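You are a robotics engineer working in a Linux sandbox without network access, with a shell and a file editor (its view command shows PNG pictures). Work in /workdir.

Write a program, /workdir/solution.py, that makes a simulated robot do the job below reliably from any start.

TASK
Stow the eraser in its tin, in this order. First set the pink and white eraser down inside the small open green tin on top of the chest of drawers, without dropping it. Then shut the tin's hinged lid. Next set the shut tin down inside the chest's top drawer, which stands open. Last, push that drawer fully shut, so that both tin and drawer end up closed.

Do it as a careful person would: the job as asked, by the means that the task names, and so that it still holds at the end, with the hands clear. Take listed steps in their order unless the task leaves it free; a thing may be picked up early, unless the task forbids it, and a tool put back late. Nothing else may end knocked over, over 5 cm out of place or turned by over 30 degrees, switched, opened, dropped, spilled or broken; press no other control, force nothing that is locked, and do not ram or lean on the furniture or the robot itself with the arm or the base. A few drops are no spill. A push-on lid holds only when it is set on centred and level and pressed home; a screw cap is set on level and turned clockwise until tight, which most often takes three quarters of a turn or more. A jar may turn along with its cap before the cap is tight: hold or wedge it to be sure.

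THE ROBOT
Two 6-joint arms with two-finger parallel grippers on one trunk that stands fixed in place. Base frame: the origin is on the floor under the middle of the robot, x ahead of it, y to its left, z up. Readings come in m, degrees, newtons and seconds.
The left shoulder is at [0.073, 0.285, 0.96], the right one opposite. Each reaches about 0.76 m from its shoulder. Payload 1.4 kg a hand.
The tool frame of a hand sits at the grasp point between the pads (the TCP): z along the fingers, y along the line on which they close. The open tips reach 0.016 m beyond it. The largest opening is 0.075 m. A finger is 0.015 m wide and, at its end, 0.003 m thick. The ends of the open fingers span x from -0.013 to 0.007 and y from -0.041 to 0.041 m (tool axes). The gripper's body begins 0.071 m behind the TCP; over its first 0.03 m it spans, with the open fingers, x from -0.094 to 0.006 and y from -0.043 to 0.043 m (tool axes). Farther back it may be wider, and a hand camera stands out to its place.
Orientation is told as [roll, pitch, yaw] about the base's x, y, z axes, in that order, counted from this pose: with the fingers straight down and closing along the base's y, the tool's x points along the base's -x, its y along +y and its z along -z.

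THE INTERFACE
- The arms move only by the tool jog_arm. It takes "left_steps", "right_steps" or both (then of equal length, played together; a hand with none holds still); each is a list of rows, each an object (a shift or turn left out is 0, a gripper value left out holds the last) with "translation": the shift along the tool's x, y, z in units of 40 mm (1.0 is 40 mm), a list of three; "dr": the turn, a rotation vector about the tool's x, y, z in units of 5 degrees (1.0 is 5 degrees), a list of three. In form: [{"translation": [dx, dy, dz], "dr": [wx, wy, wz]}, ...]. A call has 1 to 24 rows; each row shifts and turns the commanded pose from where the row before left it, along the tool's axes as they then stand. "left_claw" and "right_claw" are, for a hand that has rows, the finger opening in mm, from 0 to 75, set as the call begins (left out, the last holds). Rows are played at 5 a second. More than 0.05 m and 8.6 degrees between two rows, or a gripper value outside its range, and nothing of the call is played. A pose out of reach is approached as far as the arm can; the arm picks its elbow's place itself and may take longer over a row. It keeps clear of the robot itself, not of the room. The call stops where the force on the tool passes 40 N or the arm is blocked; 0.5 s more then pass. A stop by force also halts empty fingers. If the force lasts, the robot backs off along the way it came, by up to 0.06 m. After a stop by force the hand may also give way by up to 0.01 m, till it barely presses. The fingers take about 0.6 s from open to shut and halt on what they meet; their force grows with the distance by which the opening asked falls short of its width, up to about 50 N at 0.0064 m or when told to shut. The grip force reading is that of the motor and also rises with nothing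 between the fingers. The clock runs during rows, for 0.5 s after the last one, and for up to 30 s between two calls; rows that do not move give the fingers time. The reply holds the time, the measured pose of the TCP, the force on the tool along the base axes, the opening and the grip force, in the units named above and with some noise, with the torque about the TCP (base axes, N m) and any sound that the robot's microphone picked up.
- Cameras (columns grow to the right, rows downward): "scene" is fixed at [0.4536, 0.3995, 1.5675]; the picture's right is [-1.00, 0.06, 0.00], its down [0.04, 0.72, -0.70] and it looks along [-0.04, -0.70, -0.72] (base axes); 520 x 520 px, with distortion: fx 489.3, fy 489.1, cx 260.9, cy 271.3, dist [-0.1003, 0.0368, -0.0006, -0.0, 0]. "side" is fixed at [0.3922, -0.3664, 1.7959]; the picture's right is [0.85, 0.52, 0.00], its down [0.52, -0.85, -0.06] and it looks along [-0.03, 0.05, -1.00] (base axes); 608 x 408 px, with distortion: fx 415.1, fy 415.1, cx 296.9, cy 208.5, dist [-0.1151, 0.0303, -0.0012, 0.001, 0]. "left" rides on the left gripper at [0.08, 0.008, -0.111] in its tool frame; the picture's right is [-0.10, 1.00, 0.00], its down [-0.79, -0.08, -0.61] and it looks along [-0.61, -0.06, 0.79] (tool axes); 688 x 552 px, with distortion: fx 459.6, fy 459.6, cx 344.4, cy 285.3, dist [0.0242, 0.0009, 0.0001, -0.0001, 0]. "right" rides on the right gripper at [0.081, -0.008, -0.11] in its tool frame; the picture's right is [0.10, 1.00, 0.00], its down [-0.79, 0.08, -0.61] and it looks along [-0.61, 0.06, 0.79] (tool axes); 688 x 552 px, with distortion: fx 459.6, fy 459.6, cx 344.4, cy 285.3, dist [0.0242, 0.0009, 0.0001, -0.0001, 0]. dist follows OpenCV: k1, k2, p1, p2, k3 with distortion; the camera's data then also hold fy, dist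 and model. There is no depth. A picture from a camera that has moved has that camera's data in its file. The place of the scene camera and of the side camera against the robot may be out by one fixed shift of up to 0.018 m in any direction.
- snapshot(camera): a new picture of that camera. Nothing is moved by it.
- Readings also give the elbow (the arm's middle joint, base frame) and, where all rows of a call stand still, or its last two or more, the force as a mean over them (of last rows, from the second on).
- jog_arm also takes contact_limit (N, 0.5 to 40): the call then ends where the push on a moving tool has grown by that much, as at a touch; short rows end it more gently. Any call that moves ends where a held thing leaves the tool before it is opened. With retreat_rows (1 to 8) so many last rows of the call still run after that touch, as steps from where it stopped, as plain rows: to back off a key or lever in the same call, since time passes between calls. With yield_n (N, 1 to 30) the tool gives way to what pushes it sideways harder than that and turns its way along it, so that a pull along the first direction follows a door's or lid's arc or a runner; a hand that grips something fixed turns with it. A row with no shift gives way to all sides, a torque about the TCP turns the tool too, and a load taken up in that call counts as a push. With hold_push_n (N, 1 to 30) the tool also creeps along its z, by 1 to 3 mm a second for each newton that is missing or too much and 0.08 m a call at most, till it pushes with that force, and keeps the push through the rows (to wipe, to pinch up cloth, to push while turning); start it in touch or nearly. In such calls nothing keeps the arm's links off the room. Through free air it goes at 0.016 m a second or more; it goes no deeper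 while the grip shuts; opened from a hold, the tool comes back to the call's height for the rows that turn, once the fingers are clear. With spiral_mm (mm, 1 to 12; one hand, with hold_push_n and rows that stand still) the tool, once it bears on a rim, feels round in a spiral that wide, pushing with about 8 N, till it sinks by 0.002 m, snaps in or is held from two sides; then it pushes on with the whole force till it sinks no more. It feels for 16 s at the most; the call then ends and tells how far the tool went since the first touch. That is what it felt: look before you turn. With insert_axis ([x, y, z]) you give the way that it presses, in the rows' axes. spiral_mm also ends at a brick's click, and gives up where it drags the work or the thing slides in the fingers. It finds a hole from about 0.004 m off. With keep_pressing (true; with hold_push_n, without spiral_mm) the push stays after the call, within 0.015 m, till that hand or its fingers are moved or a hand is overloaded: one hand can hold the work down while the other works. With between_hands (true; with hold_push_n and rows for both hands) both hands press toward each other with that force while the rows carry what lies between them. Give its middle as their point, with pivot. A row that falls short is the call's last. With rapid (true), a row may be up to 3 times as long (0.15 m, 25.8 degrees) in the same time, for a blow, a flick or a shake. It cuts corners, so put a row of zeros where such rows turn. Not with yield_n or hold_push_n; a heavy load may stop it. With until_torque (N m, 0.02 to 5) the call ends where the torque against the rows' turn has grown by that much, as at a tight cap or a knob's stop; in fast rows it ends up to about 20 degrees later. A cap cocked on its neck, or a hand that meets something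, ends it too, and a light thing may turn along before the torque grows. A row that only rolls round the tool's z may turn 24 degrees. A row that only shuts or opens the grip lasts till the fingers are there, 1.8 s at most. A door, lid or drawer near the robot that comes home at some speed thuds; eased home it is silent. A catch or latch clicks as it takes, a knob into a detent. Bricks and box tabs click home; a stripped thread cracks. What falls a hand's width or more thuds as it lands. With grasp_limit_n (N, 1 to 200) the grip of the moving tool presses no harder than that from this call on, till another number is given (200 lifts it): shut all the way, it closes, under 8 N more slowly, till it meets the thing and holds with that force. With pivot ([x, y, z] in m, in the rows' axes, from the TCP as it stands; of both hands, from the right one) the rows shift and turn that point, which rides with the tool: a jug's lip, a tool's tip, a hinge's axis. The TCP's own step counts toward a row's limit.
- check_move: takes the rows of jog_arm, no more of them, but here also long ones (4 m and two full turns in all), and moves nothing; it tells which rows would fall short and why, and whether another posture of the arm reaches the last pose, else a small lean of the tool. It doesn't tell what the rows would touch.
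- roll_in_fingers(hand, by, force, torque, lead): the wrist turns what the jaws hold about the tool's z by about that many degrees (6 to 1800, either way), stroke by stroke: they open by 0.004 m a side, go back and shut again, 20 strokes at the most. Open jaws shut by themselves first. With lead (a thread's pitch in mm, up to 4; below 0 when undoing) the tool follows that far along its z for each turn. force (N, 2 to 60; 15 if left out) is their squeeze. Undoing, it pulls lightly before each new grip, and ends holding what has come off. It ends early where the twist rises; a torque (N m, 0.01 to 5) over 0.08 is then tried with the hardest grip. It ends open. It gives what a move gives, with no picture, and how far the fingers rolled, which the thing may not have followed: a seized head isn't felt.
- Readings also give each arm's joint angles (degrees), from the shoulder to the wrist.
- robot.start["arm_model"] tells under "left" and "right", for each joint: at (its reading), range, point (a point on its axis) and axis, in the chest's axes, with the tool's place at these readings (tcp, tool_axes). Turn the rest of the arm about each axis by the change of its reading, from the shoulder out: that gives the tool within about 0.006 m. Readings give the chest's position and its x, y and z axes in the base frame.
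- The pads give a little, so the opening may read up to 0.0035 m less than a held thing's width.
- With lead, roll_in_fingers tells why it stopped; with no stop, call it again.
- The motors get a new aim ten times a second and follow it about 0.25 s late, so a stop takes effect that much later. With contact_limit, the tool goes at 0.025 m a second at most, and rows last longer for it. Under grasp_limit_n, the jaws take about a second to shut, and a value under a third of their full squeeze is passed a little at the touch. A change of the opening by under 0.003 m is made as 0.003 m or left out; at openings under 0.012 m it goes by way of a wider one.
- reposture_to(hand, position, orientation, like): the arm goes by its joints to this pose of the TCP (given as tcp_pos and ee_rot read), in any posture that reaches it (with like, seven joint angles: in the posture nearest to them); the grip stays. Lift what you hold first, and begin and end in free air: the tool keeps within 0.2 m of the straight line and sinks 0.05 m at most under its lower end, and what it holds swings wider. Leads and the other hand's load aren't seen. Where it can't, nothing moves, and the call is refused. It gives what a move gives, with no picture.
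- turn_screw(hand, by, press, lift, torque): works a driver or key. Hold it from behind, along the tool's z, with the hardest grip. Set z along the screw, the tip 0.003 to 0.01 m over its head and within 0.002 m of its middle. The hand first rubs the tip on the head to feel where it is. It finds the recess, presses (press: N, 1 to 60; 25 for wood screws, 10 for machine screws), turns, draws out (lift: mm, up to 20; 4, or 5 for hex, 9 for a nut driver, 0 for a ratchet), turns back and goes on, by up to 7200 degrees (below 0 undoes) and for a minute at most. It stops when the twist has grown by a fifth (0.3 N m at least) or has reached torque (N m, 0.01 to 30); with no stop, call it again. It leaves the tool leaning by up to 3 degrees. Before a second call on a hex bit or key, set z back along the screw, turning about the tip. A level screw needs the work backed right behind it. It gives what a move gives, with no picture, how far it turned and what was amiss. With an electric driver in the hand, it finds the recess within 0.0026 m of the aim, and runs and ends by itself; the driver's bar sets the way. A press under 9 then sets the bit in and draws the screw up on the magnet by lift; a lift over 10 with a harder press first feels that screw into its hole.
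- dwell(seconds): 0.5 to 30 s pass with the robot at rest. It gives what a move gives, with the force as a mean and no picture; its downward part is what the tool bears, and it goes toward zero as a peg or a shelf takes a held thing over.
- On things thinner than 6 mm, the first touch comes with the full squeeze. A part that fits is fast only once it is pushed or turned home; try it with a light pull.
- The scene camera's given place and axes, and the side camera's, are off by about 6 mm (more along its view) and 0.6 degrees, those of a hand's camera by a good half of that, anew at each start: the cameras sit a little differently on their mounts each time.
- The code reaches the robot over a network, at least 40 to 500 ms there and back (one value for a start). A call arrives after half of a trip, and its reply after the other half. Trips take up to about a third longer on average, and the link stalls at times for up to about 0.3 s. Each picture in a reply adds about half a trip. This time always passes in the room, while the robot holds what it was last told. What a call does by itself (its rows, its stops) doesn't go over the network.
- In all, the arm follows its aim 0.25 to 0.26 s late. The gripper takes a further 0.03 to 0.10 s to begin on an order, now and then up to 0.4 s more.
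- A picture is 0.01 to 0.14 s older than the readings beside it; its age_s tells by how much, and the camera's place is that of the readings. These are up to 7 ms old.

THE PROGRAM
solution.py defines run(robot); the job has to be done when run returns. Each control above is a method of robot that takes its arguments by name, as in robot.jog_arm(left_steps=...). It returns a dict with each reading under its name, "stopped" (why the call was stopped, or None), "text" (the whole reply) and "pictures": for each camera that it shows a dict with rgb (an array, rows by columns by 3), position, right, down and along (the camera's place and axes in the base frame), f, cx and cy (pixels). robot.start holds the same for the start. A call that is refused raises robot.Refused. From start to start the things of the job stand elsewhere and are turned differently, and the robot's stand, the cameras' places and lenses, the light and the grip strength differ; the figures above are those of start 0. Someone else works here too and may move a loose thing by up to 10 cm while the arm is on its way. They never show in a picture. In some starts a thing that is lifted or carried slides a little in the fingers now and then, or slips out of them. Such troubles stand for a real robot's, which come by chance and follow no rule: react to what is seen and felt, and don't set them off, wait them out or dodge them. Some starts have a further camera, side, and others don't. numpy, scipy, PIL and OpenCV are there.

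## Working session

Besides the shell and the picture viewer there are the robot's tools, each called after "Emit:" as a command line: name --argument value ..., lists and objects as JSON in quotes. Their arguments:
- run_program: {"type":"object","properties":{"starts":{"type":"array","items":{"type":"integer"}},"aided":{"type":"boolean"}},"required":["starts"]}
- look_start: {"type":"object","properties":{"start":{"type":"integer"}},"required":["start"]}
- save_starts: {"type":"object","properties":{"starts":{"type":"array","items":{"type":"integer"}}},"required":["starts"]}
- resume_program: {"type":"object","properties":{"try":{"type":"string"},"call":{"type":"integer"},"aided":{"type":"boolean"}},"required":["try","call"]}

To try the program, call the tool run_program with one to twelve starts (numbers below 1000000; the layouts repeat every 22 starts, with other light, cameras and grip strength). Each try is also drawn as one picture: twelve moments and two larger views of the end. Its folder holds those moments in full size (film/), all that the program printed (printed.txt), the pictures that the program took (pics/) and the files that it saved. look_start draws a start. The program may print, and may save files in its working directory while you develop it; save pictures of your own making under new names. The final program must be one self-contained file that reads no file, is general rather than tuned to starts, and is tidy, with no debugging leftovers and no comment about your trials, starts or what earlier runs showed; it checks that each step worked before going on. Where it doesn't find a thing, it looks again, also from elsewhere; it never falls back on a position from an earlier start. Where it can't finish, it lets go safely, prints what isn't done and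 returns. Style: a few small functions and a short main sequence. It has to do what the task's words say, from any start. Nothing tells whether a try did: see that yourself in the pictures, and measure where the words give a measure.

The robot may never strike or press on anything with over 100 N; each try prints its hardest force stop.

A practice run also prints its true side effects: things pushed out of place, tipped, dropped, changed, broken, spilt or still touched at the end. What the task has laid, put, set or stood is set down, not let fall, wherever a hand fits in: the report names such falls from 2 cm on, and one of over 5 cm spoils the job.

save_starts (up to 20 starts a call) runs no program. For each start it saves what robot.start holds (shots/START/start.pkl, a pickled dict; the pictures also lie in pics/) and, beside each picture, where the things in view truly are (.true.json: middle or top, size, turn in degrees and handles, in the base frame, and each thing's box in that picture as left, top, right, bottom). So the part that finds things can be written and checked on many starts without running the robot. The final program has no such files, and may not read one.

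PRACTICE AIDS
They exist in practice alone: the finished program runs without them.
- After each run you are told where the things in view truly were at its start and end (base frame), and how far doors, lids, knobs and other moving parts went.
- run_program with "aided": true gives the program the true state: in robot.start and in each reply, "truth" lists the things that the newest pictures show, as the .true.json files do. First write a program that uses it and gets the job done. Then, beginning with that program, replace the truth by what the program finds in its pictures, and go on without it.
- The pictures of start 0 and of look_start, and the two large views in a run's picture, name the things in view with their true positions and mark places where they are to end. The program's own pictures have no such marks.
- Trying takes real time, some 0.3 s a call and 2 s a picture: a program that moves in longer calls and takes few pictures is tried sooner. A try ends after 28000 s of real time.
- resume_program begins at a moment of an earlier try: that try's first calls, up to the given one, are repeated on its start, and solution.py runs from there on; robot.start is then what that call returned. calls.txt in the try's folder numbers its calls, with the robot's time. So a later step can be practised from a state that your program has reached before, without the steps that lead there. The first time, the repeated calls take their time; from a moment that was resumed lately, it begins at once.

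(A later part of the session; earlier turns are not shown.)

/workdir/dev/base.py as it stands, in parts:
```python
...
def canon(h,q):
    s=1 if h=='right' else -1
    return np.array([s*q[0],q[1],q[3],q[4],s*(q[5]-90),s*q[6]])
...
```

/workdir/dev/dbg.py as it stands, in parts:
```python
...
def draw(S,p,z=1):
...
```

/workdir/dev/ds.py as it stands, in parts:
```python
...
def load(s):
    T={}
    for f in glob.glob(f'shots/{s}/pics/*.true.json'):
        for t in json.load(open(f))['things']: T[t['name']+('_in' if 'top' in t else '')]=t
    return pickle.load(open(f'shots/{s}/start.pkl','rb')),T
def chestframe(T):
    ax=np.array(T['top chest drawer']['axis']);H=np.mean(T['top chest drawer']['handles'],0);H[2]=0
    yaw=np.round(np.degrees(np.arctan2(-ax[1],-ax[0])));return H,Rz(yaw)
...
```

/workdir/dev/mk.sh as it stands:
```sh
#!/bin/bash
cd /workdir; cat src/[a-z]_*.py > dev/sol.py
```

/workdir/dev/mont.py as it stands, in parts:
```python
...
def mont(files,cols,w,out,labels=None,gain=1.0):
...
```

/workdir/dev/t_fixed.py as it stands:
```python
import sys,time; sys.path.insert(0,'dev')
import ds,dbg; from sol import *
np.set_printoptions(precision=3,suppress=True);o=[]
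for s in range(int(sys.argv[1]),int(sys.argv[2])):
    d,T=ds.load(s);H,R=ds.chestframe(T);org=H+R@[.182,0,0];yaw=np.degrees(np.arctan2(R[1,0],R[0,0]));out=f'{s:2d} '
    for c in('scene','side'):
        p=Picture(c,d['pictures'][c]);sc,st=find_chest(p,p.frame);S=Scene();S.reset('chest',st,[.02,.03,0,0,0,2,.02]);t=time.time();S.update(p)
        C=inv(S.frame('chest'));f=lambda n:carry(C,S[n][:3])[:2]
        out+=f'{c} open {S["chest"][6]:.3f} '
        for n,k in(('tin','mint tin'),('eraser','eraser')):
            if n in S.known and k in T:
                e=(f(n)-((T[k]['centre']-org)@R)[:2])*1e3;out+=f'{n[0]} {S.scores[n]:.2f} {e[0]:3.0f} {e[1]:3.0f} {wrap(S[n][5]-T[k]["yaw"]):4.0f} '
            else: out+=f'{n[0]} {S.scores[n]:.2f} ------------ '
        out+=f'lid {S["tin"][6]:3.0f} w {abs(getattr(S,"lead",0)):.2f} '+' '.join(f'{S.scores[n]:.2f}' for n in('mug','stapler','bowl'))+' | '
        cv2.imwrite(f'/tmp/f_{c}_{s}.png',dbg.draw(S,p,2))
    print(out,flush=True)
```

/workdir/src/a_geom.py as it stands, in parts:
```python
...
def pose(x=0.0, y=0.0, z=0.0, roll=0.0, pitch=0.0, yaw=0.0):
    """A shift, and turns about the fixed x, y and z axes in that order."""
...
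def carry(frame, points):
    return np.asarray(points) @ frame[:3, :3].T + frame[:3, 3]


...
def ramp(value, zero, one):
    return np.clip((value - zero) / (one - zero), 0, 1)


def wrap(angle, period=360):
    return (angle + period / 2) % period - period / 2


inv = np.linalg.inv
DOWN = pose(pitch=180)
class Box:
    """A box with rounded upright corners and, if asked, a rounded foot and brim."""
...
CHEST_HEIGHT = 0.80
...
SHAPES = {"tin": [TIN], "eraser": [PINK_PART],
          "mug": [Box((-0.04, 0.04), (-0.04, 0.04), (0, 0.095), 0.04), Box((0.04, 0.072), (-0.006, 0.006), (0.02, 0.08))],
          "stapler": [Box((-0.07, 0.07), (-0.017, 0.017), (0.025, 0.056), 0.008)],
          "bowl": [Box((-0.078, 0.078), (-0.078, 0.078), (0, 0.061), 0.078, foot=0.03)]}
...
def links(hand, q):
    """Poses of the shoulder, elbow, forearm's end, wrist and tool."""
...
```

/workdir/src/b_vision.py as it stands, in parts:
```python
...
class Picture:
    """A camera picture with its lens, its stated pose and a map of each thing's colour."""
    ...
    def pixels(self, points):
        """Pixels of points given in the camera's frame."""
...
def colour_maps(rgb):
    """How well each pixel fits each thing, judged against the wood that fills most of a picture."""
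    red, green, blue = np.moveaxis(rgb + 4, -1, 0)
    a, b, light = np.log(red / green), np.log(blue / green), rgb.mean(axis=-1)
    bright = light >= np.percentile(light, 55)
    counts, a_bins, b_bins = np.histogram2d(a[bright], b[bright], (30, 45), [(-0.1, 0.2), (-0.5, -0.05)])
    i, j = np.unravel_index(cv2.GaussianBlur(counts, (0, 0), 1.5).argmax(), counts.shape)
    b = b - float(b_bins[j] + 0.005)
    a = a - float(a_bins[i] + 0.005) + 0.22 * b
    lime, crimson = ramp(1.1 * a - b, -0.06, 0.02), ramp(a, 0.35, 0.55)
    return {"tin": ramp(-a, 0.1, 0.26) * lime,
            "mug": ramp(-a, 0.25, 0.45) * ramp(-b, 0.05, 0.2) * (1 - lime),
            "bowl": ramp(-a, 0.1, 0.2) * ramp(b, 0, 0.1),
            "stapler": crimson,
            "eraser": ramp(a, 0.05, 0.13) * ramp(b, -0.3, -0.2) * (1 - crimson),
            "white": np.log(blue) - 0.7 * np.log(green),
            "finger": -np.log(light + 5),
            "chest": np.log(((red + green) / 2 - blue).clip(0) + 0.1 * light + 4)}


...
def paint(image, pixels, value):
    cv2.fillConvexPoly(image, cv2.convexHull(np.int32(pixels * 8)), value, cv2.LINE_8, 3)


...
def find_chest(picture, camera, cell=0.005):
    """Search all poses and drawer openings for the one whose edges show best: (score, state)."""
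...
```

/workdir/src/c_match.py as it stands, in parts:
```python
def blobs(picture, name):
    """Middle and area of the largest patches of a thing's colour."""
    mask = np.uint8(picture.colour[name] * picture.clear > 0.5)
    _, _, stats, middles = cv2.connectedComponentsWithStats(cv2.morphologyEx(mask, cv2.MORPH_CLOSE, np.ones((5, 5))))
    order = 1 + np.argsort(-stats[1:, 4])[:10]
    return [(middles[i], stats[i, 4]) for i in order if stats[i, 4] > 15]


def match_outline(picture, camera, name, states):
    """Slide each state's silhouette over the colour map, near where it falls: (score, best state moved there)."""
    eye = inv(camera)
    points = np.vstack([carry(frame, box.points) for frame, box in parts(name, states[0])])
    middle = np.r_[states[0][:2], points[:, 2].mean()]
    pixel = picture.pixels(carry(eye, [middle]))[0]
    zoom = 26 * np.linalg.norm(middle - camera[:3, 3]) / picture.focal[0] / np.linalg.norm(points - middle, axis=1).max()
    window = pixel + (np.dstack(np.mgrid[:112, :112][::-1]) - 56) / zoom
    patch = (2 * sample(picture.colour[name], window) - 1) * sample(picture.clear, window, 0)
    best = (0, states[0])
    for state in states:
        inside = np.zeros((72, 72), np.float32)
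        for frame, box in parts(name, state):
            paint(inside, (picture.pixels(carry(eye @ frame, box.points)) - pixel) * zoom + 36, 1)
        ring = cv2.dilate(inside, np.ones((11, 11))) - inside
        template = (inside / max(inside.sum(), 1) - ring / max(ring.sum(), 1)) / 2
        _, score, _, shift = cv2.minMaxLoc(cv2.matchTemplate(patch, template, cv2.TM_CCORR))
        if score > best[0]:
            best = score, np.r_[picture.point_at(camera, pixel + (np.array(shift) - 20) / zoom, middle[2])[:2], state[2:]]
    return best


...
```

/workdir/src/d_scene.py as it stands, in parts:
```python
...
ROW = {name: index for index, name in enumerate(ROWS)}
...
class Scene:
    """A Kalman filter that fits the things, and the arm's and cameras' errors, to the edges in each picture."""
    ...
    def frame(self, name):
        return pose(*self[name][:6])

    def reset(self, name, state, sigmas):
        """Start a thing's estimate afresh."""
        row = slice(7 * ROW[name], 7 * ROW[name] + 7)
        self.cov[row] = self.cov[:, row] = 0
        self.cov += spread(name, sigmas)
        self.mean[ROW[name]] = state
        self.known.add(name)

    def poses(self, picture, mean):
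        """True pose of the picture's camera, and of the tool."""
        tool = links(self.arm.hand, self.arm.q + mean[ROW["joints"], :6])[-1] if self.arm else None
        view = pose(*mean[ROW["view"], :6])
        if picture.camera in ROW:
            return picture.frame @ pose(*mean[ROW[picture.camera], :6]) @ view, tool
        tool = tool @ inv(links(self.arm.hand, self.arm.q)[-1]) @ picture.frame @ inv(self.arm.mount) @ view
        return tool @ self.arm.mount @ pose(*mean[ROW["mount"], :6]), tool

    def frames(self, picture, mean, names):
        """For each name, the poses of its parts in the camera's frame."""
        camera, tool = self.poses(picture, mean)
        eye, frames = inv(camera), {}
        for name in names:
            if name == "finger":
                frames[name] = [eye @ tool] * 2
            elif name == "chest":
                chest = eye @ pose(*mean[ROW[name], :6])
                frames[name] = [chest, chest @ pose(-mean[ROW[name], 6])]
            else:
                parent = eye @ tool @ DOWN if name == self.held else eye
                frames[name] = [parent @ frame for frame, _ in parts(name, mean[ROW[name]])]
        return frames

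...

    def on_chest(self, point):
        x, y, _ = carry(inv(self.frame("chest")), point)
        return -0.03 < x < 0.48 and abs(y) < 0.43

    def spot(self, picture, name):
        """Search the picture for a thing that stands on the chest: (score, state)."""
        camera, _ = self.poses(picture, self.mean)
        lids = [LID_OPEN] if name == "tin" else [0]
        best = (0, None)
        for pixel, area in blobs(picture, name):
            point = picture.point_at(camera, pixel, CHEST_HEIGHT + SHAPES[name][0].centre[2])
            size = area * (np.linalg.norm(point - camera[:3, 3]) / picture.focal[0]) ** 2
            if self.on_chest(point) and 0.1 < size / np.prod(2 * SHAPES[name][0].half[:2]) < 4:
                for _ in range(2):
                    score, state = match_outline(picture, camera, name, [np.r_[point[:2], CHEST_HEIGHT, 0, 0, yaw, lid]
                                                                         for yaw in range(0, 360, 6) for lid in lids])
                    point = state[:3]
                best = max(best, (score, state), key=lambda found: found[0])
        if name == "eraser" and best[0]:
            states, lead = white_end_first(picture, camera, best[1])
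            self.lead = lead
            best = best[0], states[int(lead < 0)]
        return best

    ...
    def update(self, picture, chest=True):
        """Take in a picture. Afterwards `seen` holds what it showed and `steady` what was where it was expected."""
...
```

View /workdir/dev/m0.png

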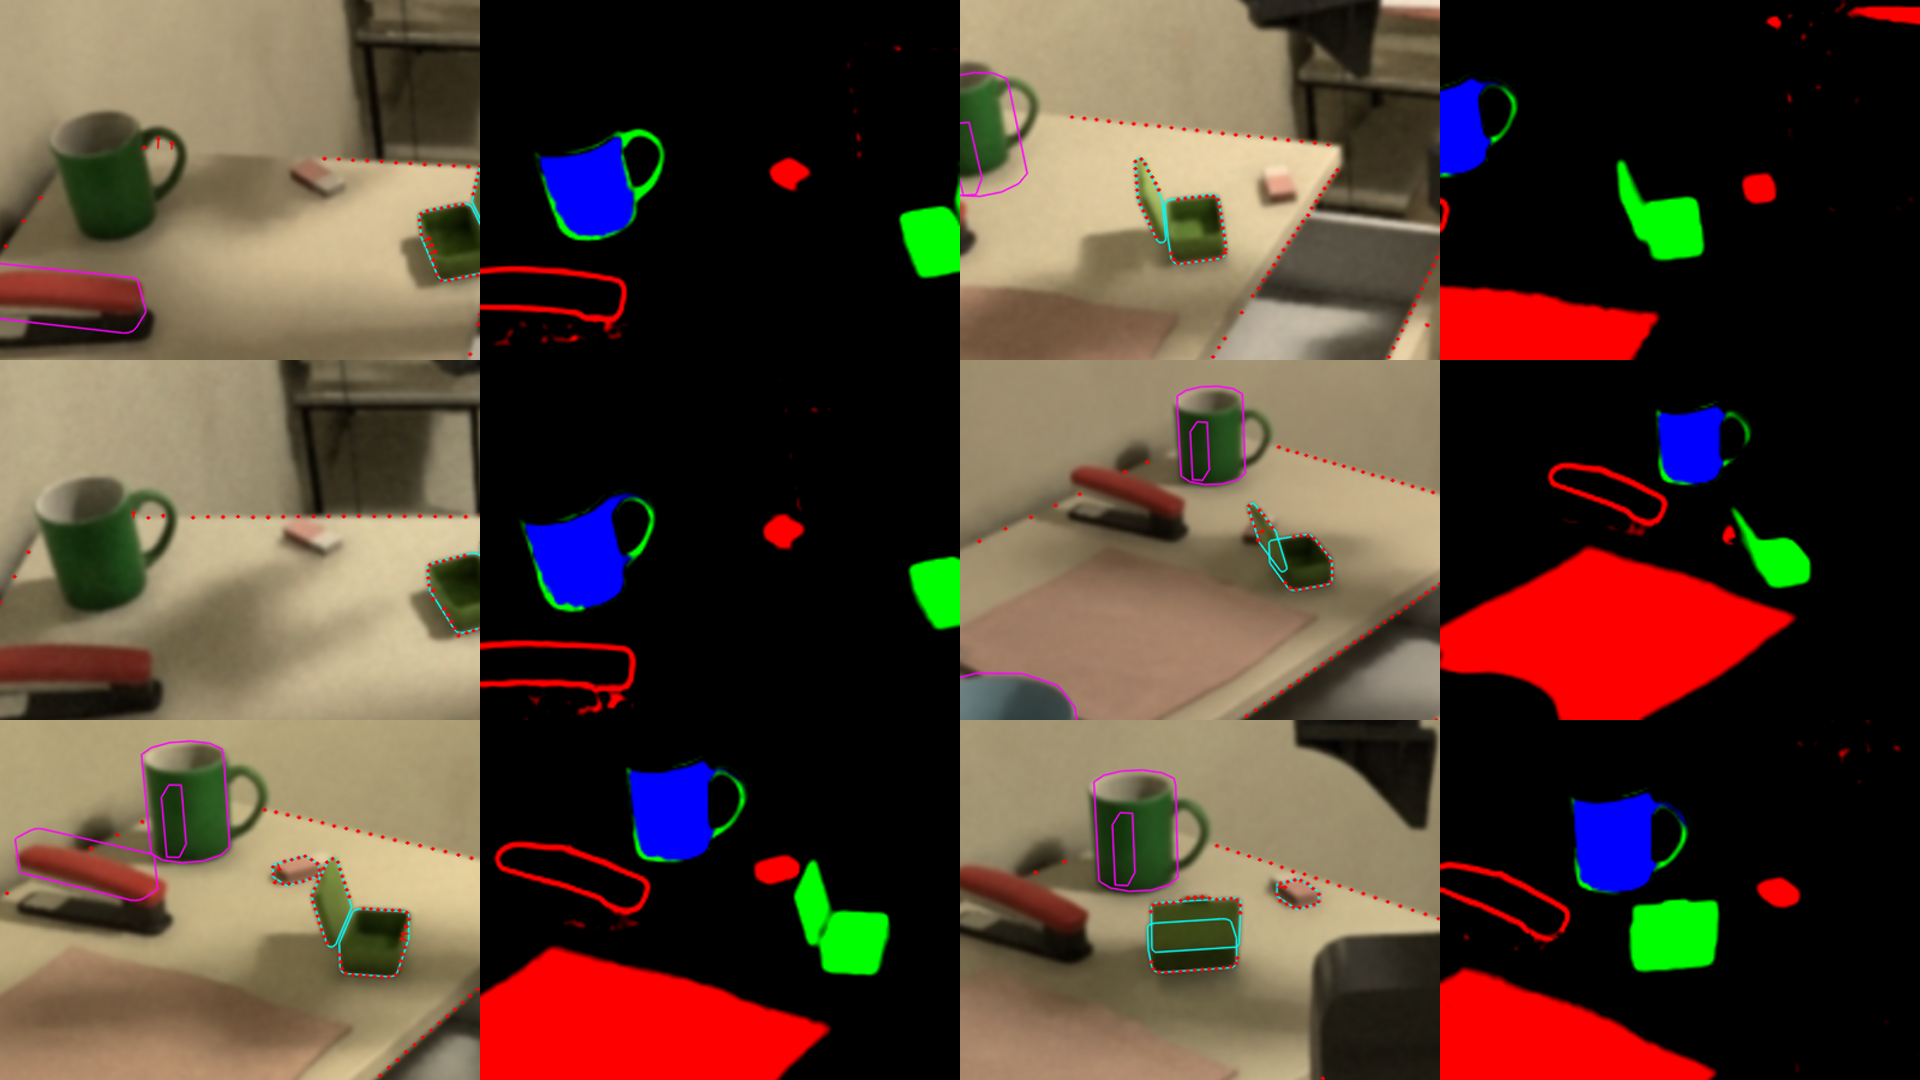

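```bash
cd /workdir; python - <<'E'
import re
def sub(f,a,b,n=1):
    s=open(f).read();assert a in s,(f,a);open(f,'w').write(s.replace(a,b) if n==0 else s.replace(a,b,n))
sub('src/b_vision.py','''"mug": ramp(-a, 0.25, 0.45) * ramp(-b, 0.05, 0.2) * (1 - lime),''','''"mug": ramp(-a, 0.15, 0.35) * ramp(-b, 0.05, 0.2) * (1 - 0.55 * lime),''')
sub('src/a_geom.py','''Box((-0.07, 0.07), (-0.017, 0.017), (0.025, 0.056), 0.008)''','''Box((-0.07, 0.07), (-0.015, 0.015), (0.035, 0.053), 0.008)''')
sub('src/c_match.py','''    order = 1 + np.argsort(-stats[1:, 4])[:10]
    return [(middles[i], stats[i, 4]) for i in order if stats[i, 4] > 15]''','''    return [(middle, area) for middle, area in zip(middles[1:], stats[1:, 4]) if area > 20]''')
sub('src/c_match.py','the largest patches','the patches')
sub('src/c_match.py','''        template = (inside''','''        if name == "mug":
            mouth = SHAPES[name][0].points
            paint(inside, (picture.pixels(carry(eye @ pose(*state[:6]), mouth[mouth[:, 2] > 0])) - pixel) * zoom + 36, 0)
        template = (inside''')
f='src/d_scene.py'
sub(f,'''        """True pose of the picture's camera, and of the tool."""
        tool = links(self.arm.hand, self.arm.q + mean[ROW["joints"], :6])[-1] if self.arm else None
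        view = pose(*mean[ROW["view"], :6])
        if picture.camera in ROW:
            return picture.frame @ pose(*mean[ROW[picture.camera], :6]) @ view, tool
''','''        """True pose of the picture's camera, and of the tool, in the chest's frame."""
        base, view = inv(pose(*mean[ROW["chest"], :6])), pose(*mean[ROW["view"], :6])
        tool = base @ links(self.arm.hand, self.arm.q + mean[ROW["joints"], :6])[-1] if self.arm else None
        if picture.camera in ROW:
            return base @ picture.frame @ pose(*mean[ROW[picture.camera], :6]) @ view, tool
''')
sub(f,'''                chest = eye @ pose(*mean[ROW[name], :6])
                frames[name] = [chest, chest @ pose(-mean[ROW[name], 6])]''','''                frames[name] = [eye, eye @ pose(-mean[ROW[name], 6])]''')
sub(f,'''    def on_chest(self, point):
        x, y, _ = carry(inv(self.frame("chest")), point)
        return -0.03 < x < 0.48 and abs(y) < 0.43

''','')
sub(f,'CHEST_HEIGHT + SHAPES','SHAPES');sub(f,'np.r_[point[:2], CHEST_HEIGHT, 0','np.r_[point[:2], 0, 0')
sub(f,'self.on_chest(point) and','-0.03 < point[0] < 0.48 and abs(point[1]) < 0.43 and')
sub('dev/t_fixed.py',"f=lambda n:carry(C,S[n][:3])[:2]","f=lambda n:S[n][:2]")
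sub('dev/t_fixed.py','S[n][5]-T[k]["yaw"]','S[n][5]+yaw-T[k]["yaw"]')
E
dev/mk.sh
cat > dev/t_hand.py <<'E'
import sys,time,pickle; sys.path.insert(0,'dev')
import ds,dbg; from sol import *
np.set_printoptions(precision=1,suppress=True,linewidth=200)
G=pickle.load(open('dev/gt2.pkl','rb'))[2]
class A: pass
for s in map(int,sys.argv[1:]):
    L=pickle.load(open(f'runs/006_start{s}/log.pkl','rb'));d=L[0][3];_,T=ds.load(s);H,R=ds.chestframe(T);org=H+R@[.182,0,0];yaw=np.degrees(np.arctan2(R[1,0],R[0,0]))
    p=Picture('scene',d['pictures']['scene']);sc,st=find_chest(p,p.frame);S=Scene();S.reset('chest',st,[.02,.03,0,0,0,2,.02]);S.update(p)
    a=S.arm=A();a.hand='right';a.width=.075
    a.mount=inv(pose(*d['right_tcp_pos'],*d['right_ee_rot'])@DOWN)@Picture('right',d['pictures']['right']).frame;o=[]
    print('gt dq',np.degrees(G[s]['k'][:6]),G[s]['k'][6:9]*1e3)
    for i,l in enumerate(L[1:]):
        a.q=ds.canon('right',l[2]['right_joint angles']);p=Picture('right',l[3]['pictures']['right']);t=time.time();S.update(p,chest=i>1)
        out=f'{i:2d} t{time.time()-t:.1f} '
        for n,k in(('tin','mint tin'),('eraser','eraser')):
            e=(S[n][:2]-((T[k]['centre']-org)@R)[:2])*1e3;out+=f'{n[0]} {S.scores[n]:.2f} {e[0]:4.1f} {e[1]:4.1f} {wrap(S[n][5]+yaw-T[k]["yaw"]):5.1f} '
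        print(out,f'lid {S["tin"][6]:.0f} w {abs(getattr(S,"lead",0)):.2f}',S['joints'][:6],S['mount'][:3]*1e3,S.costs,' '.join(f'{n[0]}{v[1]}/{v[0]}' for n,v in S.fit.items()),' '.join(f'{S.scores[n]:.2f}' for n in('mug','stapler')),flush=True)
        o.append(dbg.draw(S,p))
    ds.mont(o[:12],4,480,f'/tmp/h{s}.png',list(range(18)))
E
export OMP_NUM_THREADS=1 OPENBLAS_NUM_THREADS=1; (python dev/t_hand.py 0 3 > /tmp/a 2>&1 & python dev/t_hand.py 7 9 > /tmp/b 2>&1; wait); cat /tmp/a /tmp/b
```

```text
gt dq [-1.2 -0.2 -1.7  0.3 -1.9  3.1] [-0.7  1.9 -1. ]
 0 t3.5 t 0.76 -1.4 -3.1   2.4 e 0.11  0.8 -0.1   3.6  lid 108 w 0.38 [-1.3  0.  -0.7 -1.6 -1.1  0.6] [-0.2  5.3 -1.1] [np.float64(13.2), np.float64(32.8)] t100/110 f102/117 0.24 0.64
 1 t2.8 t 0.79 -2.1 -3.8   3.3 e 0.20  0.7 -0.1   3.6  lid 107 w 0.59 [-1.4 -0.8  1.1 -1.9 -1.4 -0.3] [-0.3  5.2 -1.1] [np.float64(14.4), np.float64(33.4)] t147/160 0.47 0.68
 2 t3.1 t 0.86 -2.1 -3.4   0.3 e 0.19  0.5  0.2   3.6  lid 106 w 0.50 [-1.3 -0.6  0.8 -1.3 -1.8  3. ] [-0.5  5.3 -1.1] [np.float64(28.8), np.float64(40.9)] t162/185 c10/10 0.00 0.64
 3 t2.0 t 0.87 -1.4 -2.9   0.2 e 0.16  0.6  0.2   3.7  lid 105 w 0.00 [-1.6 -0.5  0.5 -1.  -2.1  2.9] [-0.5  5.2 -1.1] [np.float64(15.7), np.float64(34.9)] t185/194 c8/8 0.00 0.36
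 4 t2.6 t 0.75 -0.8 -2.6   0.1 e 0.49  0.7 -0.1   3.7  lid 105 w 0.11 [-1.6 -0.4  0.5 -0.8 -2.2  3. ] [-0.5  5.3 -1.1] [np.float64(18.9), np.float64(36.3)] t140/166 c0/3 0.21 0.36
 5 t2.8 t 0.68 -1.1 -2.7   0.1 e 0.10  0.7  0.1   3.7  lid 105 w 0.04 [-1.4 -0.6  0.8 -1.  -2.   3.2] [-0.6  5.2 -1.1] [np.float64(10.4), np.float64(27.5)] t90/99 c3/7 0.32 0.89
 6 t3.5 t 0.95 -1.0 -2.4   0.1 e 0.70 -20.5  5.6 180.0  lid 105 w 0.00 [-1.4 -0.8  1.1 -1.1 -2.   3.2] [-0.5  5.2 -1.2] [np.float64(886.5), np.float64(869.7), np.float64(36.1), np.float64(53.2)] t115/129 e37/39 c5/7 0.47 0.58
 7 t3.3 t 0.91 -1.2 -2.0   0.1 e 0.47 -20.7  5.7 179.9  lid 105 w 0.00 [-1.4 -0.8  1.1 -1.  -1.9  3.2] [-0.3  5.2 -1.2] [np.float64(11.1), np.float64(28.8)] t114/126 c3/4 0.29 0.71
 8 t3.8 t 0.87 -1.2 -1.5   0.1 e 0.93 -2.8 -1.2  -0.4  lid 105 w 0.09 [-1.1 -0.8  1.2 -1.  -1.7  3.4] [-0.3  5.1 -1.2] [np.float64(18627.4), np.float64(16810.8), np.float64(34.4), np.float64(52.1)] t115/125 e53/55 c9/10 0.50 0.22
 9 t3.9 t 0.56 -1.4 -1.1   0.1 e 0.63 -19.5  5.3 -179.6  lid 105 w 0.00 [-1.1 -0.8  1.1 -1.  -1.7  3.3] [-0.3  5.2 -1.2] [np.float64(19420.5), np.float64(18068.2), np.float64(40.8), np.float64(54.8)] t72/77 e36/44 c9/9 0.61 0.76
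10 t3.3 t 0.50 -1.3 -0.9   0.2 e 0.31 -19.1  5.5 -179.5  lid 105 w 0.00 [-0.9 -0.9  1.3 -1.1 -1.7  3.4] [-0.4  5.1 -1.2] [np.float64(1.6)] c18/18 0.76 0.64
11 t3.1 t 0.76 -1.8 -0.9   0.3 e 0.22 -19.4  5.5 -179.4  lid 105 w 0.00 [-0.6 -0.9  1.4 -1.2 -1.6  3.6] [-0.3  5.2 -1.2] [np.float64(8.7), np.float64(25.7)] t102/112 c11/11 0.65 0.39
12 t2.1 t 0.21 -1.8 -0.7   0.4 e 0.86 -1.7 -1.4  -0.9  lid 105 w 0.09 [-0.6 -1.   1.5 -1.2 -1.6  3.6] [-0.3  5.2 -1.2] [np.float64(17862.0), np.float64(28.7)] e47/52 c19/20 0.60 0.00
13 t5.5 t 0.69 -2.1 -1.3   0.3 e 0.24 -2.2 -1.5  -1.0  lid 106 w 0.00 [-0.7 -1.   1.5 -1.3 -1.6  3.6] [-0.3  5.3 -1.2] [np.float64(22.9), np.float64(32.2)] t127/142 c15/18 0.60 0.39
14 t2.1 t 0.72 -1.5 -1.3   0.3 e 0.46 -1.0 -1.6  -1.0  lid 106 w 0.00 [-0.4 -0.6  0.8 -1.  -1.5  3.9] [-0.2  5.1 -1.2] [np.float64(10.6), np.float64(30.0)] t80/80 c50/50 0.00 0.00
15 t0.8 t 0.50 -1.3 -1.2   0.3 e 0.00 -0.8 -1.6  -1.0  lid 106 w 0.00 [-0.4 -0.5  0.7 -1.  -1.5  4. ] [-0.2  5.2 -1.3] [np.float64(5.9)] c42/43 0.00 0.00
16 t3.3 t 0.80 -1.2 -1.2   0.4 e 0.91 -0.9 -1.3  -0.5  lid 106 w 0.21 [-0.5 -0.6  0.8 -1.  -1.5  3.8] [-0.3  5.1 -1.2] [np.float64(20.1), np.float64(31.8), np.float64(39.4), np.float64(51.2)] t93/103 e38/39 c37/37 0.00 0.79
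17 t4.6 t 0.62 -1.1 -1.2   0.4 e 0.92 -0.7 -1.2  -0.4  lid 106 w 0.21 [-0.5 -0.5  0.7 -1.  -1.5  3.9] [-0.2  5.  -1.3] [np.float64(12.4), np.float64(28.5), np.float64(31.9), np.float64(48.1)] t63/69 e53/55 c48/48 0.00 0.39
gt dq [-0.2 -1.4  1.4 -3.1  0.2  1. ] [-1.   1.9  3.1]
 0 t1.6 t 0.61 -0.3  4.3   1.5 e 0.00 -3.6 -3.5 -51.4  lid 106 w 0.18 [ 0.7 -0.4  0.3 -2.  -0.8  0.5] [-1.3 -1.   9.4] [np.float64(16.0), np.float64(35.3)] t87/93 f91/102 0.18 0.00
 1 t2.9 t 0.75 -0.2  4.1   1.5 e 0.27 -3.5 -3.5 -51.4  lid 105 w 0.00 [ 1.1 -0.4  0.4 -1.6 -0.3  0.8] [-1.2 -1.1  9.4] [np.float64(11.8), np.float64(29.1)] t88/99 0.00 0.59
 2 t1.4 t 0.79 -0.4  4.2   0.6 e 0.17 -3.9 -3.5 -51.4  lid 105 w 0.00 [ 0.9 -0.4  0.3 -1.3 -0.   1.7] [-1.5 -1.3  9.4] [np.float64(11.3), np.float64(30.1)] t101/113 c26/26 0.00 0.00
 3 t0.8 t 0.91 -0.5  4.3   0.4 e 0.00 -4.0 -3.5 -51.4  lid 105 w 0.00 [ 0.5 -0.5  0.4 -1.3 -0.3  1.4] [-1.6 -1.4  9.5] [np.float64(11.6), np.float64(27.4)] t130/140 c29/29 0.00 0.00
 4 t2.9 t 0.88  0.7  7.2  -0.1 e 0.55 -4.0 -3.5 -51.5  lid 108 w 0.00 [ 0.3 -0.7  0.4 -1.5 -0.8  1.5] [-1.7 -1.4  9.5] [np.float64(72.1), np.float64(46.0)] t110/125 c15/20 0.00 0.25
 5 t4.0 t 0.82  0.4  5.9   0.2 e 0.89 -11.9 22.0 179.4  lid 107 w 0.00 [ 0.2 -1.3  1.3 -1.7 -0.5  1.3] [-2.  -1.4  9.5] [np.float64(542.3), np.float64(533.5), np.float64(51.0), np.float64(55.7)] t111/118 e79/82 c9/9 0.22 0.46
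 6 t4.0 t 0.77  0.2 -0.3   0.2 e 0.94  0.4 -0.4  -0.5  lid 105 w 0.26 [ 0.  -1.3  1.3 -1.6 -0.2  0.9] [-2.2 -2.   9.5] [np.float64(83740.3), np.float64(70472.3), np.float64(68.9), np.float64(62.2)] t141/161 e76/77 c2/6 0.29 0.48
 7 t3.9 t 0.87 -0.2 -0.6   0.1 e 0.93 -0.2 -1.0  -0.4  lid 105 w 0.33 [ 0.3 -1.2  1.1 -1.6  0.   1.2] [-2.3 -2.1  9.5] [np.float64(21.5), np.float64(39.8), np.float64(39.0), np.float64(58.5)] t176/188 e60/60 c19/19 0.00 0.36
 8 t4.6 t 0.79 -0.4 -0.4   0.1 e 0.92 -0.2 -0.9  -0.3  lid 105 w 0.48 [ 0.5 -0.5  0.2 -1.3  0.1  1.3] [-2.3 -2.2  9.5] [np.float64(23.5), np.float64(40.4), np.float64(43.1), np.float64(59.8)] t133/162 e60/60 c11/12 0.23 0.42
 9 t4.1 t 0.71 -0.5 -0.3   0.2 e 0.94 -0.1 -0.7  -0.4  lid 105 w 0.25 [ 0.3 -0.5  0.2 -1.3  0.1  1.1] [-2.2 -2.3  9.5] [np.float64(19.1), np.float64(34.3), np.float64(37.1), np.float64(51.4)] t132/141 e83/85 c2/5 0.20 0.69
10 t4.7 t 0.58  0.1  1.2   1.1 e 0.56 160.6 275.1  59.0  lid 107 w 0.00 [ 0.2 -0.7  0.4 -1.3  0.   1. ] [-2.3 -2.2  9.5] [np.float64(52333.4), np.float64(30317.3), np.float64(69.0), np.float64(63.3)] t75/78 e19/23 c21/21 0.31 0.82
11 t2.6 t 0.87 -0.6  1.6   0.4 e 0.56 159.7 275.4  61.5  lid 106 w 0.00 [ 0.2 -0.8  0.5 -1.4  0.   1.1] [-2.2 -2.3  9.4] [np.float64(26.0), np.float64(31.1), np.float64(42.8), np.float64(46.8)] t80/81 e17/24 c27/27 0.00 0.44
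12 t3.6 t 0.24 -0.6  1.5   0.4 e 0.93 -0.8 -1.2  -0.7  lid 106 w 0.33 [ 0.2 -0.9  0.6 -1.4 -0.   1. ] [-2.2 -2.3  9.4] [np.float64(56701.1), np.float64(34.5)] e64/65 c25/25 0.32 0.62
13 t3.5 t 0.89 -0.7 -0.8   0.6 e 0.76 -0.4 -0.7  -0.5  lid 105 w 0.24 [ 0.2 -0.6  0.3 -1.3  0.   1.1] [-2.2 -2.2  9.4] [np.float64(36.0), np.float64(37.8), np.float64(52.5), np.float64(57.0)] t82/87 e42/57 c17/17 0.32 0.61
14 t2.8 t 0.75 -0.6 -0.8   0.6 e 0.93 -0.3 -0.6  -0.4  lid 105 w 0.24 [ 0.4 -0.4  0.1 -1.3  0.1  1.3] [-2.1 -2.2  9.4] [np.float64(6.8), np.float64(26.1), np.float64(26.2), np.float64(44.3)] t87/88 e71/72 c31/31 0.19 0.00
15 t0.8 t 0.69  0.1  0.4  -0.0 e 0.00 -0.3 -0.6  -0.4  lid 93 w 0.24 [ 0.5 -0.3 -0.2 -1.2  0.1  1.4] [-2.1 -2.1  9.4] [np.float64(250.6), np.float64(31.6)] t52/61 c56/56 0.00 0.00
16 t2.2 t 0.79 -0.5 -1.1   0.1 e 0.93 -0.2 -0.7  -0.4  lid 104 w 0.28 [ 0.4 -0.2 -0.4 -1.2  0.2  1.4] [-2.2 -2.1  9.4] [np.float64(187.2), np.float64(31.5), np.float64(206.4), np.float64(50.4)] t95/112 e47/50 c31/31 0.00 0.00
17 t2.8 t 0.82 -0.5 -1.5   0.0 e 0.94 -0.3 -0.7  -0.3  lid 104 w 0.22 [ 0.6 -0.2 -0.3 -1.2  0.2  1.5] [-2.1 -2.   9.4] [np.float64(9.4), np.float64(28.5), np.float64(27.2), np.float64(45.7)] t107/110 e81/82 c46/46 0.19 0.00
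gt dq [-1.   2.4 -4.9  3.3 -1.7  3.3] [-1.1  3.1 -1. ]
 0 t1.6 t 0.75  1.0 -1.8   1.8 e 0.89 -7.0 -16.3 -176.4  lid 105 w 0.00 [-1.7 -0.6  1.1  2.6 -1.   0.8] [-1.4  2.4  1. ] [np.float64(555.1), np.float64(488.0), np.float64(33.1), np.float64(51.1)] t111/117 e74/75 f103/118 0.00 0.00
 1 t2.9 t 0.90  0.6 -1.9   1.3 e 0.94  2.4  0.6   1.8  lid 105 w 0.08 [-1.4 -0.7  1.5  1.9 -1.1  1.8] [-1.   2.3  0.9] [np.float64(48548.2), np.float64(43587.2), np.float64(38.1), np.float64(55.0)] t151/156 e95/95 0.27 0.00
 2 t1.6 t 0.93  0.1 -1.6   0.3 e 0.41  0.1 -0.9   0.7  lid 105 w 0.02 [-1.7 -0.6  1.5  1.8 -1.2  2.4] [-0.7  2.3  0.9] [np.float64(13.2), np.float64(32.2)] t195/200 c24/24 0.00 0.00
 3 t0.8 t 0.85 -0.1 -1.4   0.3 e 0.00 -0.0 -0.6   0.7  lid 105 w 0.02 [-2.1 -0.5  1.3  1.8 -1.3  1.9] [-0.7  2.4  0.9] [np.float64(8.4), np.float64(27.1)] t175/182 c28/28 0.00 0.00
 4 t1.4 t 0.86 -0.1 -1.5   0.3 e 0.48 -0.1 -0.7   0.7  lid 105 w 0.00 [-1.8  0.   0.4  2.1 -1.3  2.2] [-0.7  2.3  0.9] [np.float64(14.1), np.float64(31.8)] t172/194 c0/2 0.00 0.00
 5 t2.2 t 0.77 -0.1  0.2   0.3 e 0.50 -0.2  0.9   0.7  lid 105 w 0.00 [-1.7 -0.1  0.6  2.1 -1.4  2.3] [-0.6  2.3  0.9] [np.float64(7.6), np.float64(25.1)] t115/122 c7/7 0.00 0.00
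 6 t3.3 t 0.84 -0.2 -0.7   0.2 e 0.92 -0.7 -0.4   0.5  lid 105 w 0.08 [-1.5  0.1  0.2  2.2 -1.6  2.6] [-0.6  2.5  0.9] [np.float64(14.2), np.float64(31.4), np.float64(29.2), np.float64(48.4)] t98/120 e59/59 c17/17 0.00 0.60
 7 t2.1 t 0.90 -0.1 -1.0   0.3 e 0.78 -0.8 -0.7   0.5  lid 105 w 0.00 [-1.3  0.3 -0.1  2.4 -1.6  2.8] [-0.6  2.5  0.9] [np.float64(15.7), np.float64(32.1), np.float64(33.3), np.float64(51.9)] t121/130 e45/51 c22/22 0.13 0.00
 8 t1.3 t 0.85 -0.0 -1.1   0.3 e 0.51 -0.7 -0.8   0.5  lid 105 w 0.00 [-1.2  0.5 -0.5  2.6 -1.6  2.9] [-0.5  2.5  0.9] [np.float64(8.2), np.float64(27.5)] t128/136 c32/33 0.00 0.00
 9 t2.7 t 0.82 -0.0 -1.1   0.2 e 0.92 -0.7 -0.8   0.5  lid 105 w 0.09 [-1.3  0.6 -0.7  2.6 -1.6  2.8] [-0.6  2.4  0.9] [np.float64(12.9), np.float64(31.3), np.float64(32.2), np.float64(50.2)] t109/121 e61/61 c15/20 0.00 0.00
10 t3.2 t 0.24 -0.0 -1.3   0.2 e 0.95 -0.7 -1.1   0.4  lid 105 w 0.08 [-0.8  0.5 -0.5  2.5 -1.6  3.3] [-0.5  2.4  0.9] [np.float64(7.2), np.float64(24.4)] e76/76 c16/21 0.80 0.00
11 t2.2 t 0.81 -0.0 -1.2   0.2 e 0.33 -0.7 -1.1   0.4  lid 105 w 0.00 [-0.8  0.6 -0.7  2.6 -1.6  3.3] [-0.5  2.4  0.9] [np.float64(11.8), np.float64(28.0)] t107/113 c4/6 0.40 0.00
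12 t3.2 t 0.17 -0.0 -1.4   0.2 e 0.92 -0.7 -1.2   0.4  lid 105 w 0.08 [-0.7  0.5 -0.6  2.5 -1.6  3.4] [-0.5  2.4  0.9] [np.float64(6.0), np.float64(24.7)] e62/63 c26/27 0.70 0.18
13 t3.4 t 0.48 -0.0 -1.3   0.2 e 0.94 -0.7 -1.1   0.4  lid 105 w 0.08 [-0.8  0.8 -1.1  2.7 -1.6  3.3] [-0.6  2.4  0.9] [np.float64(6.0), np.float64(21.5)] e74/75 c18/18 0.59 0.40
14 t2.5 t 0.81 -0.1 -1.2   0.2 e 0.67 -12.1 -17.5 -179.4  lid 105 w 0.00 [-0.7  1.  -1.4  2.8 -1.6  3.5] [-0.5  2.3  0.9] [np.float64(22687.1), np.float64(20654.3), np.float64(39.1), np.float64(57.2)] t124/125 e35/35 c35/36 0.00 0.00
15 t3.8 t 0.81 -0.1 -1.2   0.2 e 0.77 -0.9 -0.2   0.7  lid 105 w 0.08 [-0.6  1.  -1.4  2.7 -1.6  3.5] [-0.5  2.4  0.8] [np.float64(17843.0), np.float64(15455.9), np.float64(34.2), np.float64(49.9)] t113/115 e63/64 c37/41 0.00 0.15
16 t2.2 t 0.59 -0.1 -1.2   0.2 e 0.35 -0.9 -0.2   0.7  lid 105 w 0.00 [-0.7  1.  -1.5  2.7 -1.6  3.5] [-0.5  2.4  0.8] [np.float64(9.9), np.float64(27.5)] t83/88 c31/31 0.14 0.00
17 t4.5 t 0.85 -0.1 -1.2   0.2 e 0.30 -1.0 -0.2   0.7  lid 105 w 0.00 [-0.7  1.  -1.4  2.7 -1.6  3.5] [-0.5  2.4  0.8] [np.float64(6.3), np.float64(25.2)] t128/129 c39/41 0.15 0.00
gt dq [ 0.9  2.5 -3.3  2.4  0.6  0.5] [ 1.8 -2.7  3.2]
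 0 t0.8 t 0.85 -0.1  1.8  -0.1 e 0.00 -0.9 -0.7   0.1  lid 105 w 0.17 [ 0.5 -0.7  1.1  2.6  0.4 -0.1] [ 2.2 -3.1  8.3] [np.float64(22.1), np.float64(41.5)] t158/175 f105/119 0.00 0.00
 1 t1.5 t 0.89 -0.1  1.7  -0.1 e 0.51 -0.9 -0.7   0.1  lid 105 w 0.00 [ 0.3 -0.8  1.2  2.6  0.3 -0.2] [ 2.2 -3.2  8.3] [np.float64(8.7), np.float64(28.1)] t140/150 0.00 0.00
 2 t1.0 t 0.91 -0.7  1.4   0.3 e 0.00 -1.2 -0.7   0.1  lid 106 w 0.00 [ 0.4 -0.4  0.7  3.3  0.5 -0.4] [ 1.9 -3.2  8.3] [np.float64(17.2), np.float64(34.9)] t135/140 c31/31 0.00 0.00
 3 t0.9 t 0.92 -0.7  1.2   0.4 e 0.00 -1.2 -0.7   0.1  lid 106 w 0.00 [-0.1 -0.1  0.3  3.5  0.8 -1. ] [ 1.6 -3.6  8.3] [np.float64(13.3), np.float64(31.2)] t132/142 c21/21 0.00 0.00
 4 t0.9 t 0.85 -0.6  1.6   0.4 e 0.00 -0.9 -0.6   0.2  lid 106 w 0.00 [ 0.2  0.1  0.1  3.7  0.8 -0.8] [ 1.5 -3.6  8.3] [np.float64(13.1), np.float64(28.1)] t178/186 c16/16 0.00 0.00
 5 t0.9 t 0.91 -0.3  2.0   0.3 e 0.00 -0.7 -0.6   0.1  lid 106 w 0.00 [1.  0.2 0.  3.9 0.8 0.2] [ 1.6 -3.7  8.3] [np.float64(22.8), np.float64(34.7)] t158/177 c12/12 0.00 0.00
 6 t2.3 t 0.86 -0.4  1.7   0.2 e 0.14 -0.9 -0.7   0.1  lid 106 w 0.21 [1.1 0.  0.2 3.7 0.8 0.3] [ 1.8 -3.7  8.3] [np.float64(16.2), np.float64(30.8)] t171/188 c0/3 0.00 0.48
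 7 t2.5 t 0.88 -0.2  2.0   0.4 e 0.14 -0.5 -0.6   0.1  lid 106 w 0.00 [1.1 0.1 0.1 4.  0.8 0.2] [ 1.9 -3.7  8.3] [np.float64(17.3), np.float64(33.8)] t174/190 c20/20 0.00 0.24
 8 t3.0 t 0.92 -0.2  1.9   0.4 e 0.13 -0.5 -0.6   0.1  lid 106 w 0.00 [1.2 0.1 0.1 4.  0.8 0.2] [ 2.1 -3.8  8.3] [np.float64(16.9), np.float64(33.5)] t139/159 c11/11 0.00 0.20
 9 t1.0 t 0.91 -0.2  1.9   0.4 e 0.00 -0.5 -0.6   0.1  lid 106 w 0.00 [1.1 0.2 0.  4.  0.7 0.2] [ 2.1 -3.7  8.3] [np.float64(15.7), np.float64(31.1)] t179/189 c0/0 0.00 0.00
10 t4.2 t 0.92 -0.4 -0.8   0.2 e 0.79  0.0 -0.9   0.7  lid 105 w 0.21 [ 0.9 -0.3  0.8  3.5  0.8  0.2] [ 2.  -3.7  8.3] [np.float64(28.5), np.float64(35.2), np.float64(46.4), np.float64(54.6)] t146/165 e64/65 c14/16 0.26 0.55
11 t3.3 t 0.73 -0.4 -0.8   0.2 e 0.20 -0.0 -0.9   0.7  lid 105 w 0.27 [ 0.9 -0.2  0.6  3.6  0.8  0.2] [ 2.  -3.7  8.3] [np.float64(9.5), np.float64(27.0)] t112/116 c20/20 0.00 0.35
12 t2.4 t 0.22 -0.4 -0.8   0.2 e 0.78  4.2 -8.9   0.5  lid 105 w 0.23 [ 1.  -0.3  0.7  3.5  0.8  0.3] [ 1.9 -3.7  8.3] [np.float64(102.0), np.float64(24.0)] e37/39 c20/27 0.33 0.00
13 t4.2 t 0.87 -0.4 -1.2   0.2 e 0.73  0.4 -0.9   0.3  lid 105 w 0.21 [ 0.8 -0.3  0.8  3.4  0.8  0.2] [ 1.8 -3.7  8.3] [np.float64(108.3), np.float64(112.6), np.float64(36.3), np.float64(55.4)] t173/184 e58/59 c17/20 0.29 0.65
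14 t3.0 t 0.78 -0.5 -0.6   0.1 e 0.80 -0.4 -0.8   0.4  lid 105 w 0.19 [ 0.8 -0.3  0.7  3.3  0.8  0.2] [ 1.8 -3.7  8.3] [np.float64(17.8), np.float64(33.6), np.float64(35.1), np.float64(51.6)] t103/112 e50/50 c55/55 0.00 0.00
15 t0.8 t 0.73 -0.5 -0.6   0.1 e 0.00 -0.4 -0.7   0.4  lid 105 w 0.19 [ 0.8 -0.1  0.4  3.4  0.7  0.2] [ 1.9 -3.8  8.3] [np.float64(11.2), np.float64(30.8)] t102/109 c36/37 0.00 0.00
16 t5.0 t 0.81 -0.5 -0.5   0.0 e 0.74 -0.6 -0.8   0.5  lid 105 w 0.19 [ 0.7 -0.   0.3  3.4  0.7  0.1] [ 1.8 -3.7  8.3] [np.float64(15.5), np.float64(31.3), np.float64(32.9), np.float64(48.6)] t103/119 e32/33 c29/31 0.00 0.62
17 t2.7 t 0.92 -0.5 -0.3  -0.0 e 0.32 -0.6 -0.8   0.5  lid 105 w 0.00 [0.6 0.1 0.2 3.5 0.7 0.1] [ 1.8 -3.8  8.3] [np.float64(12.2), np.float64(30.5)] t136/144 c58/58 0.00 0.00
```

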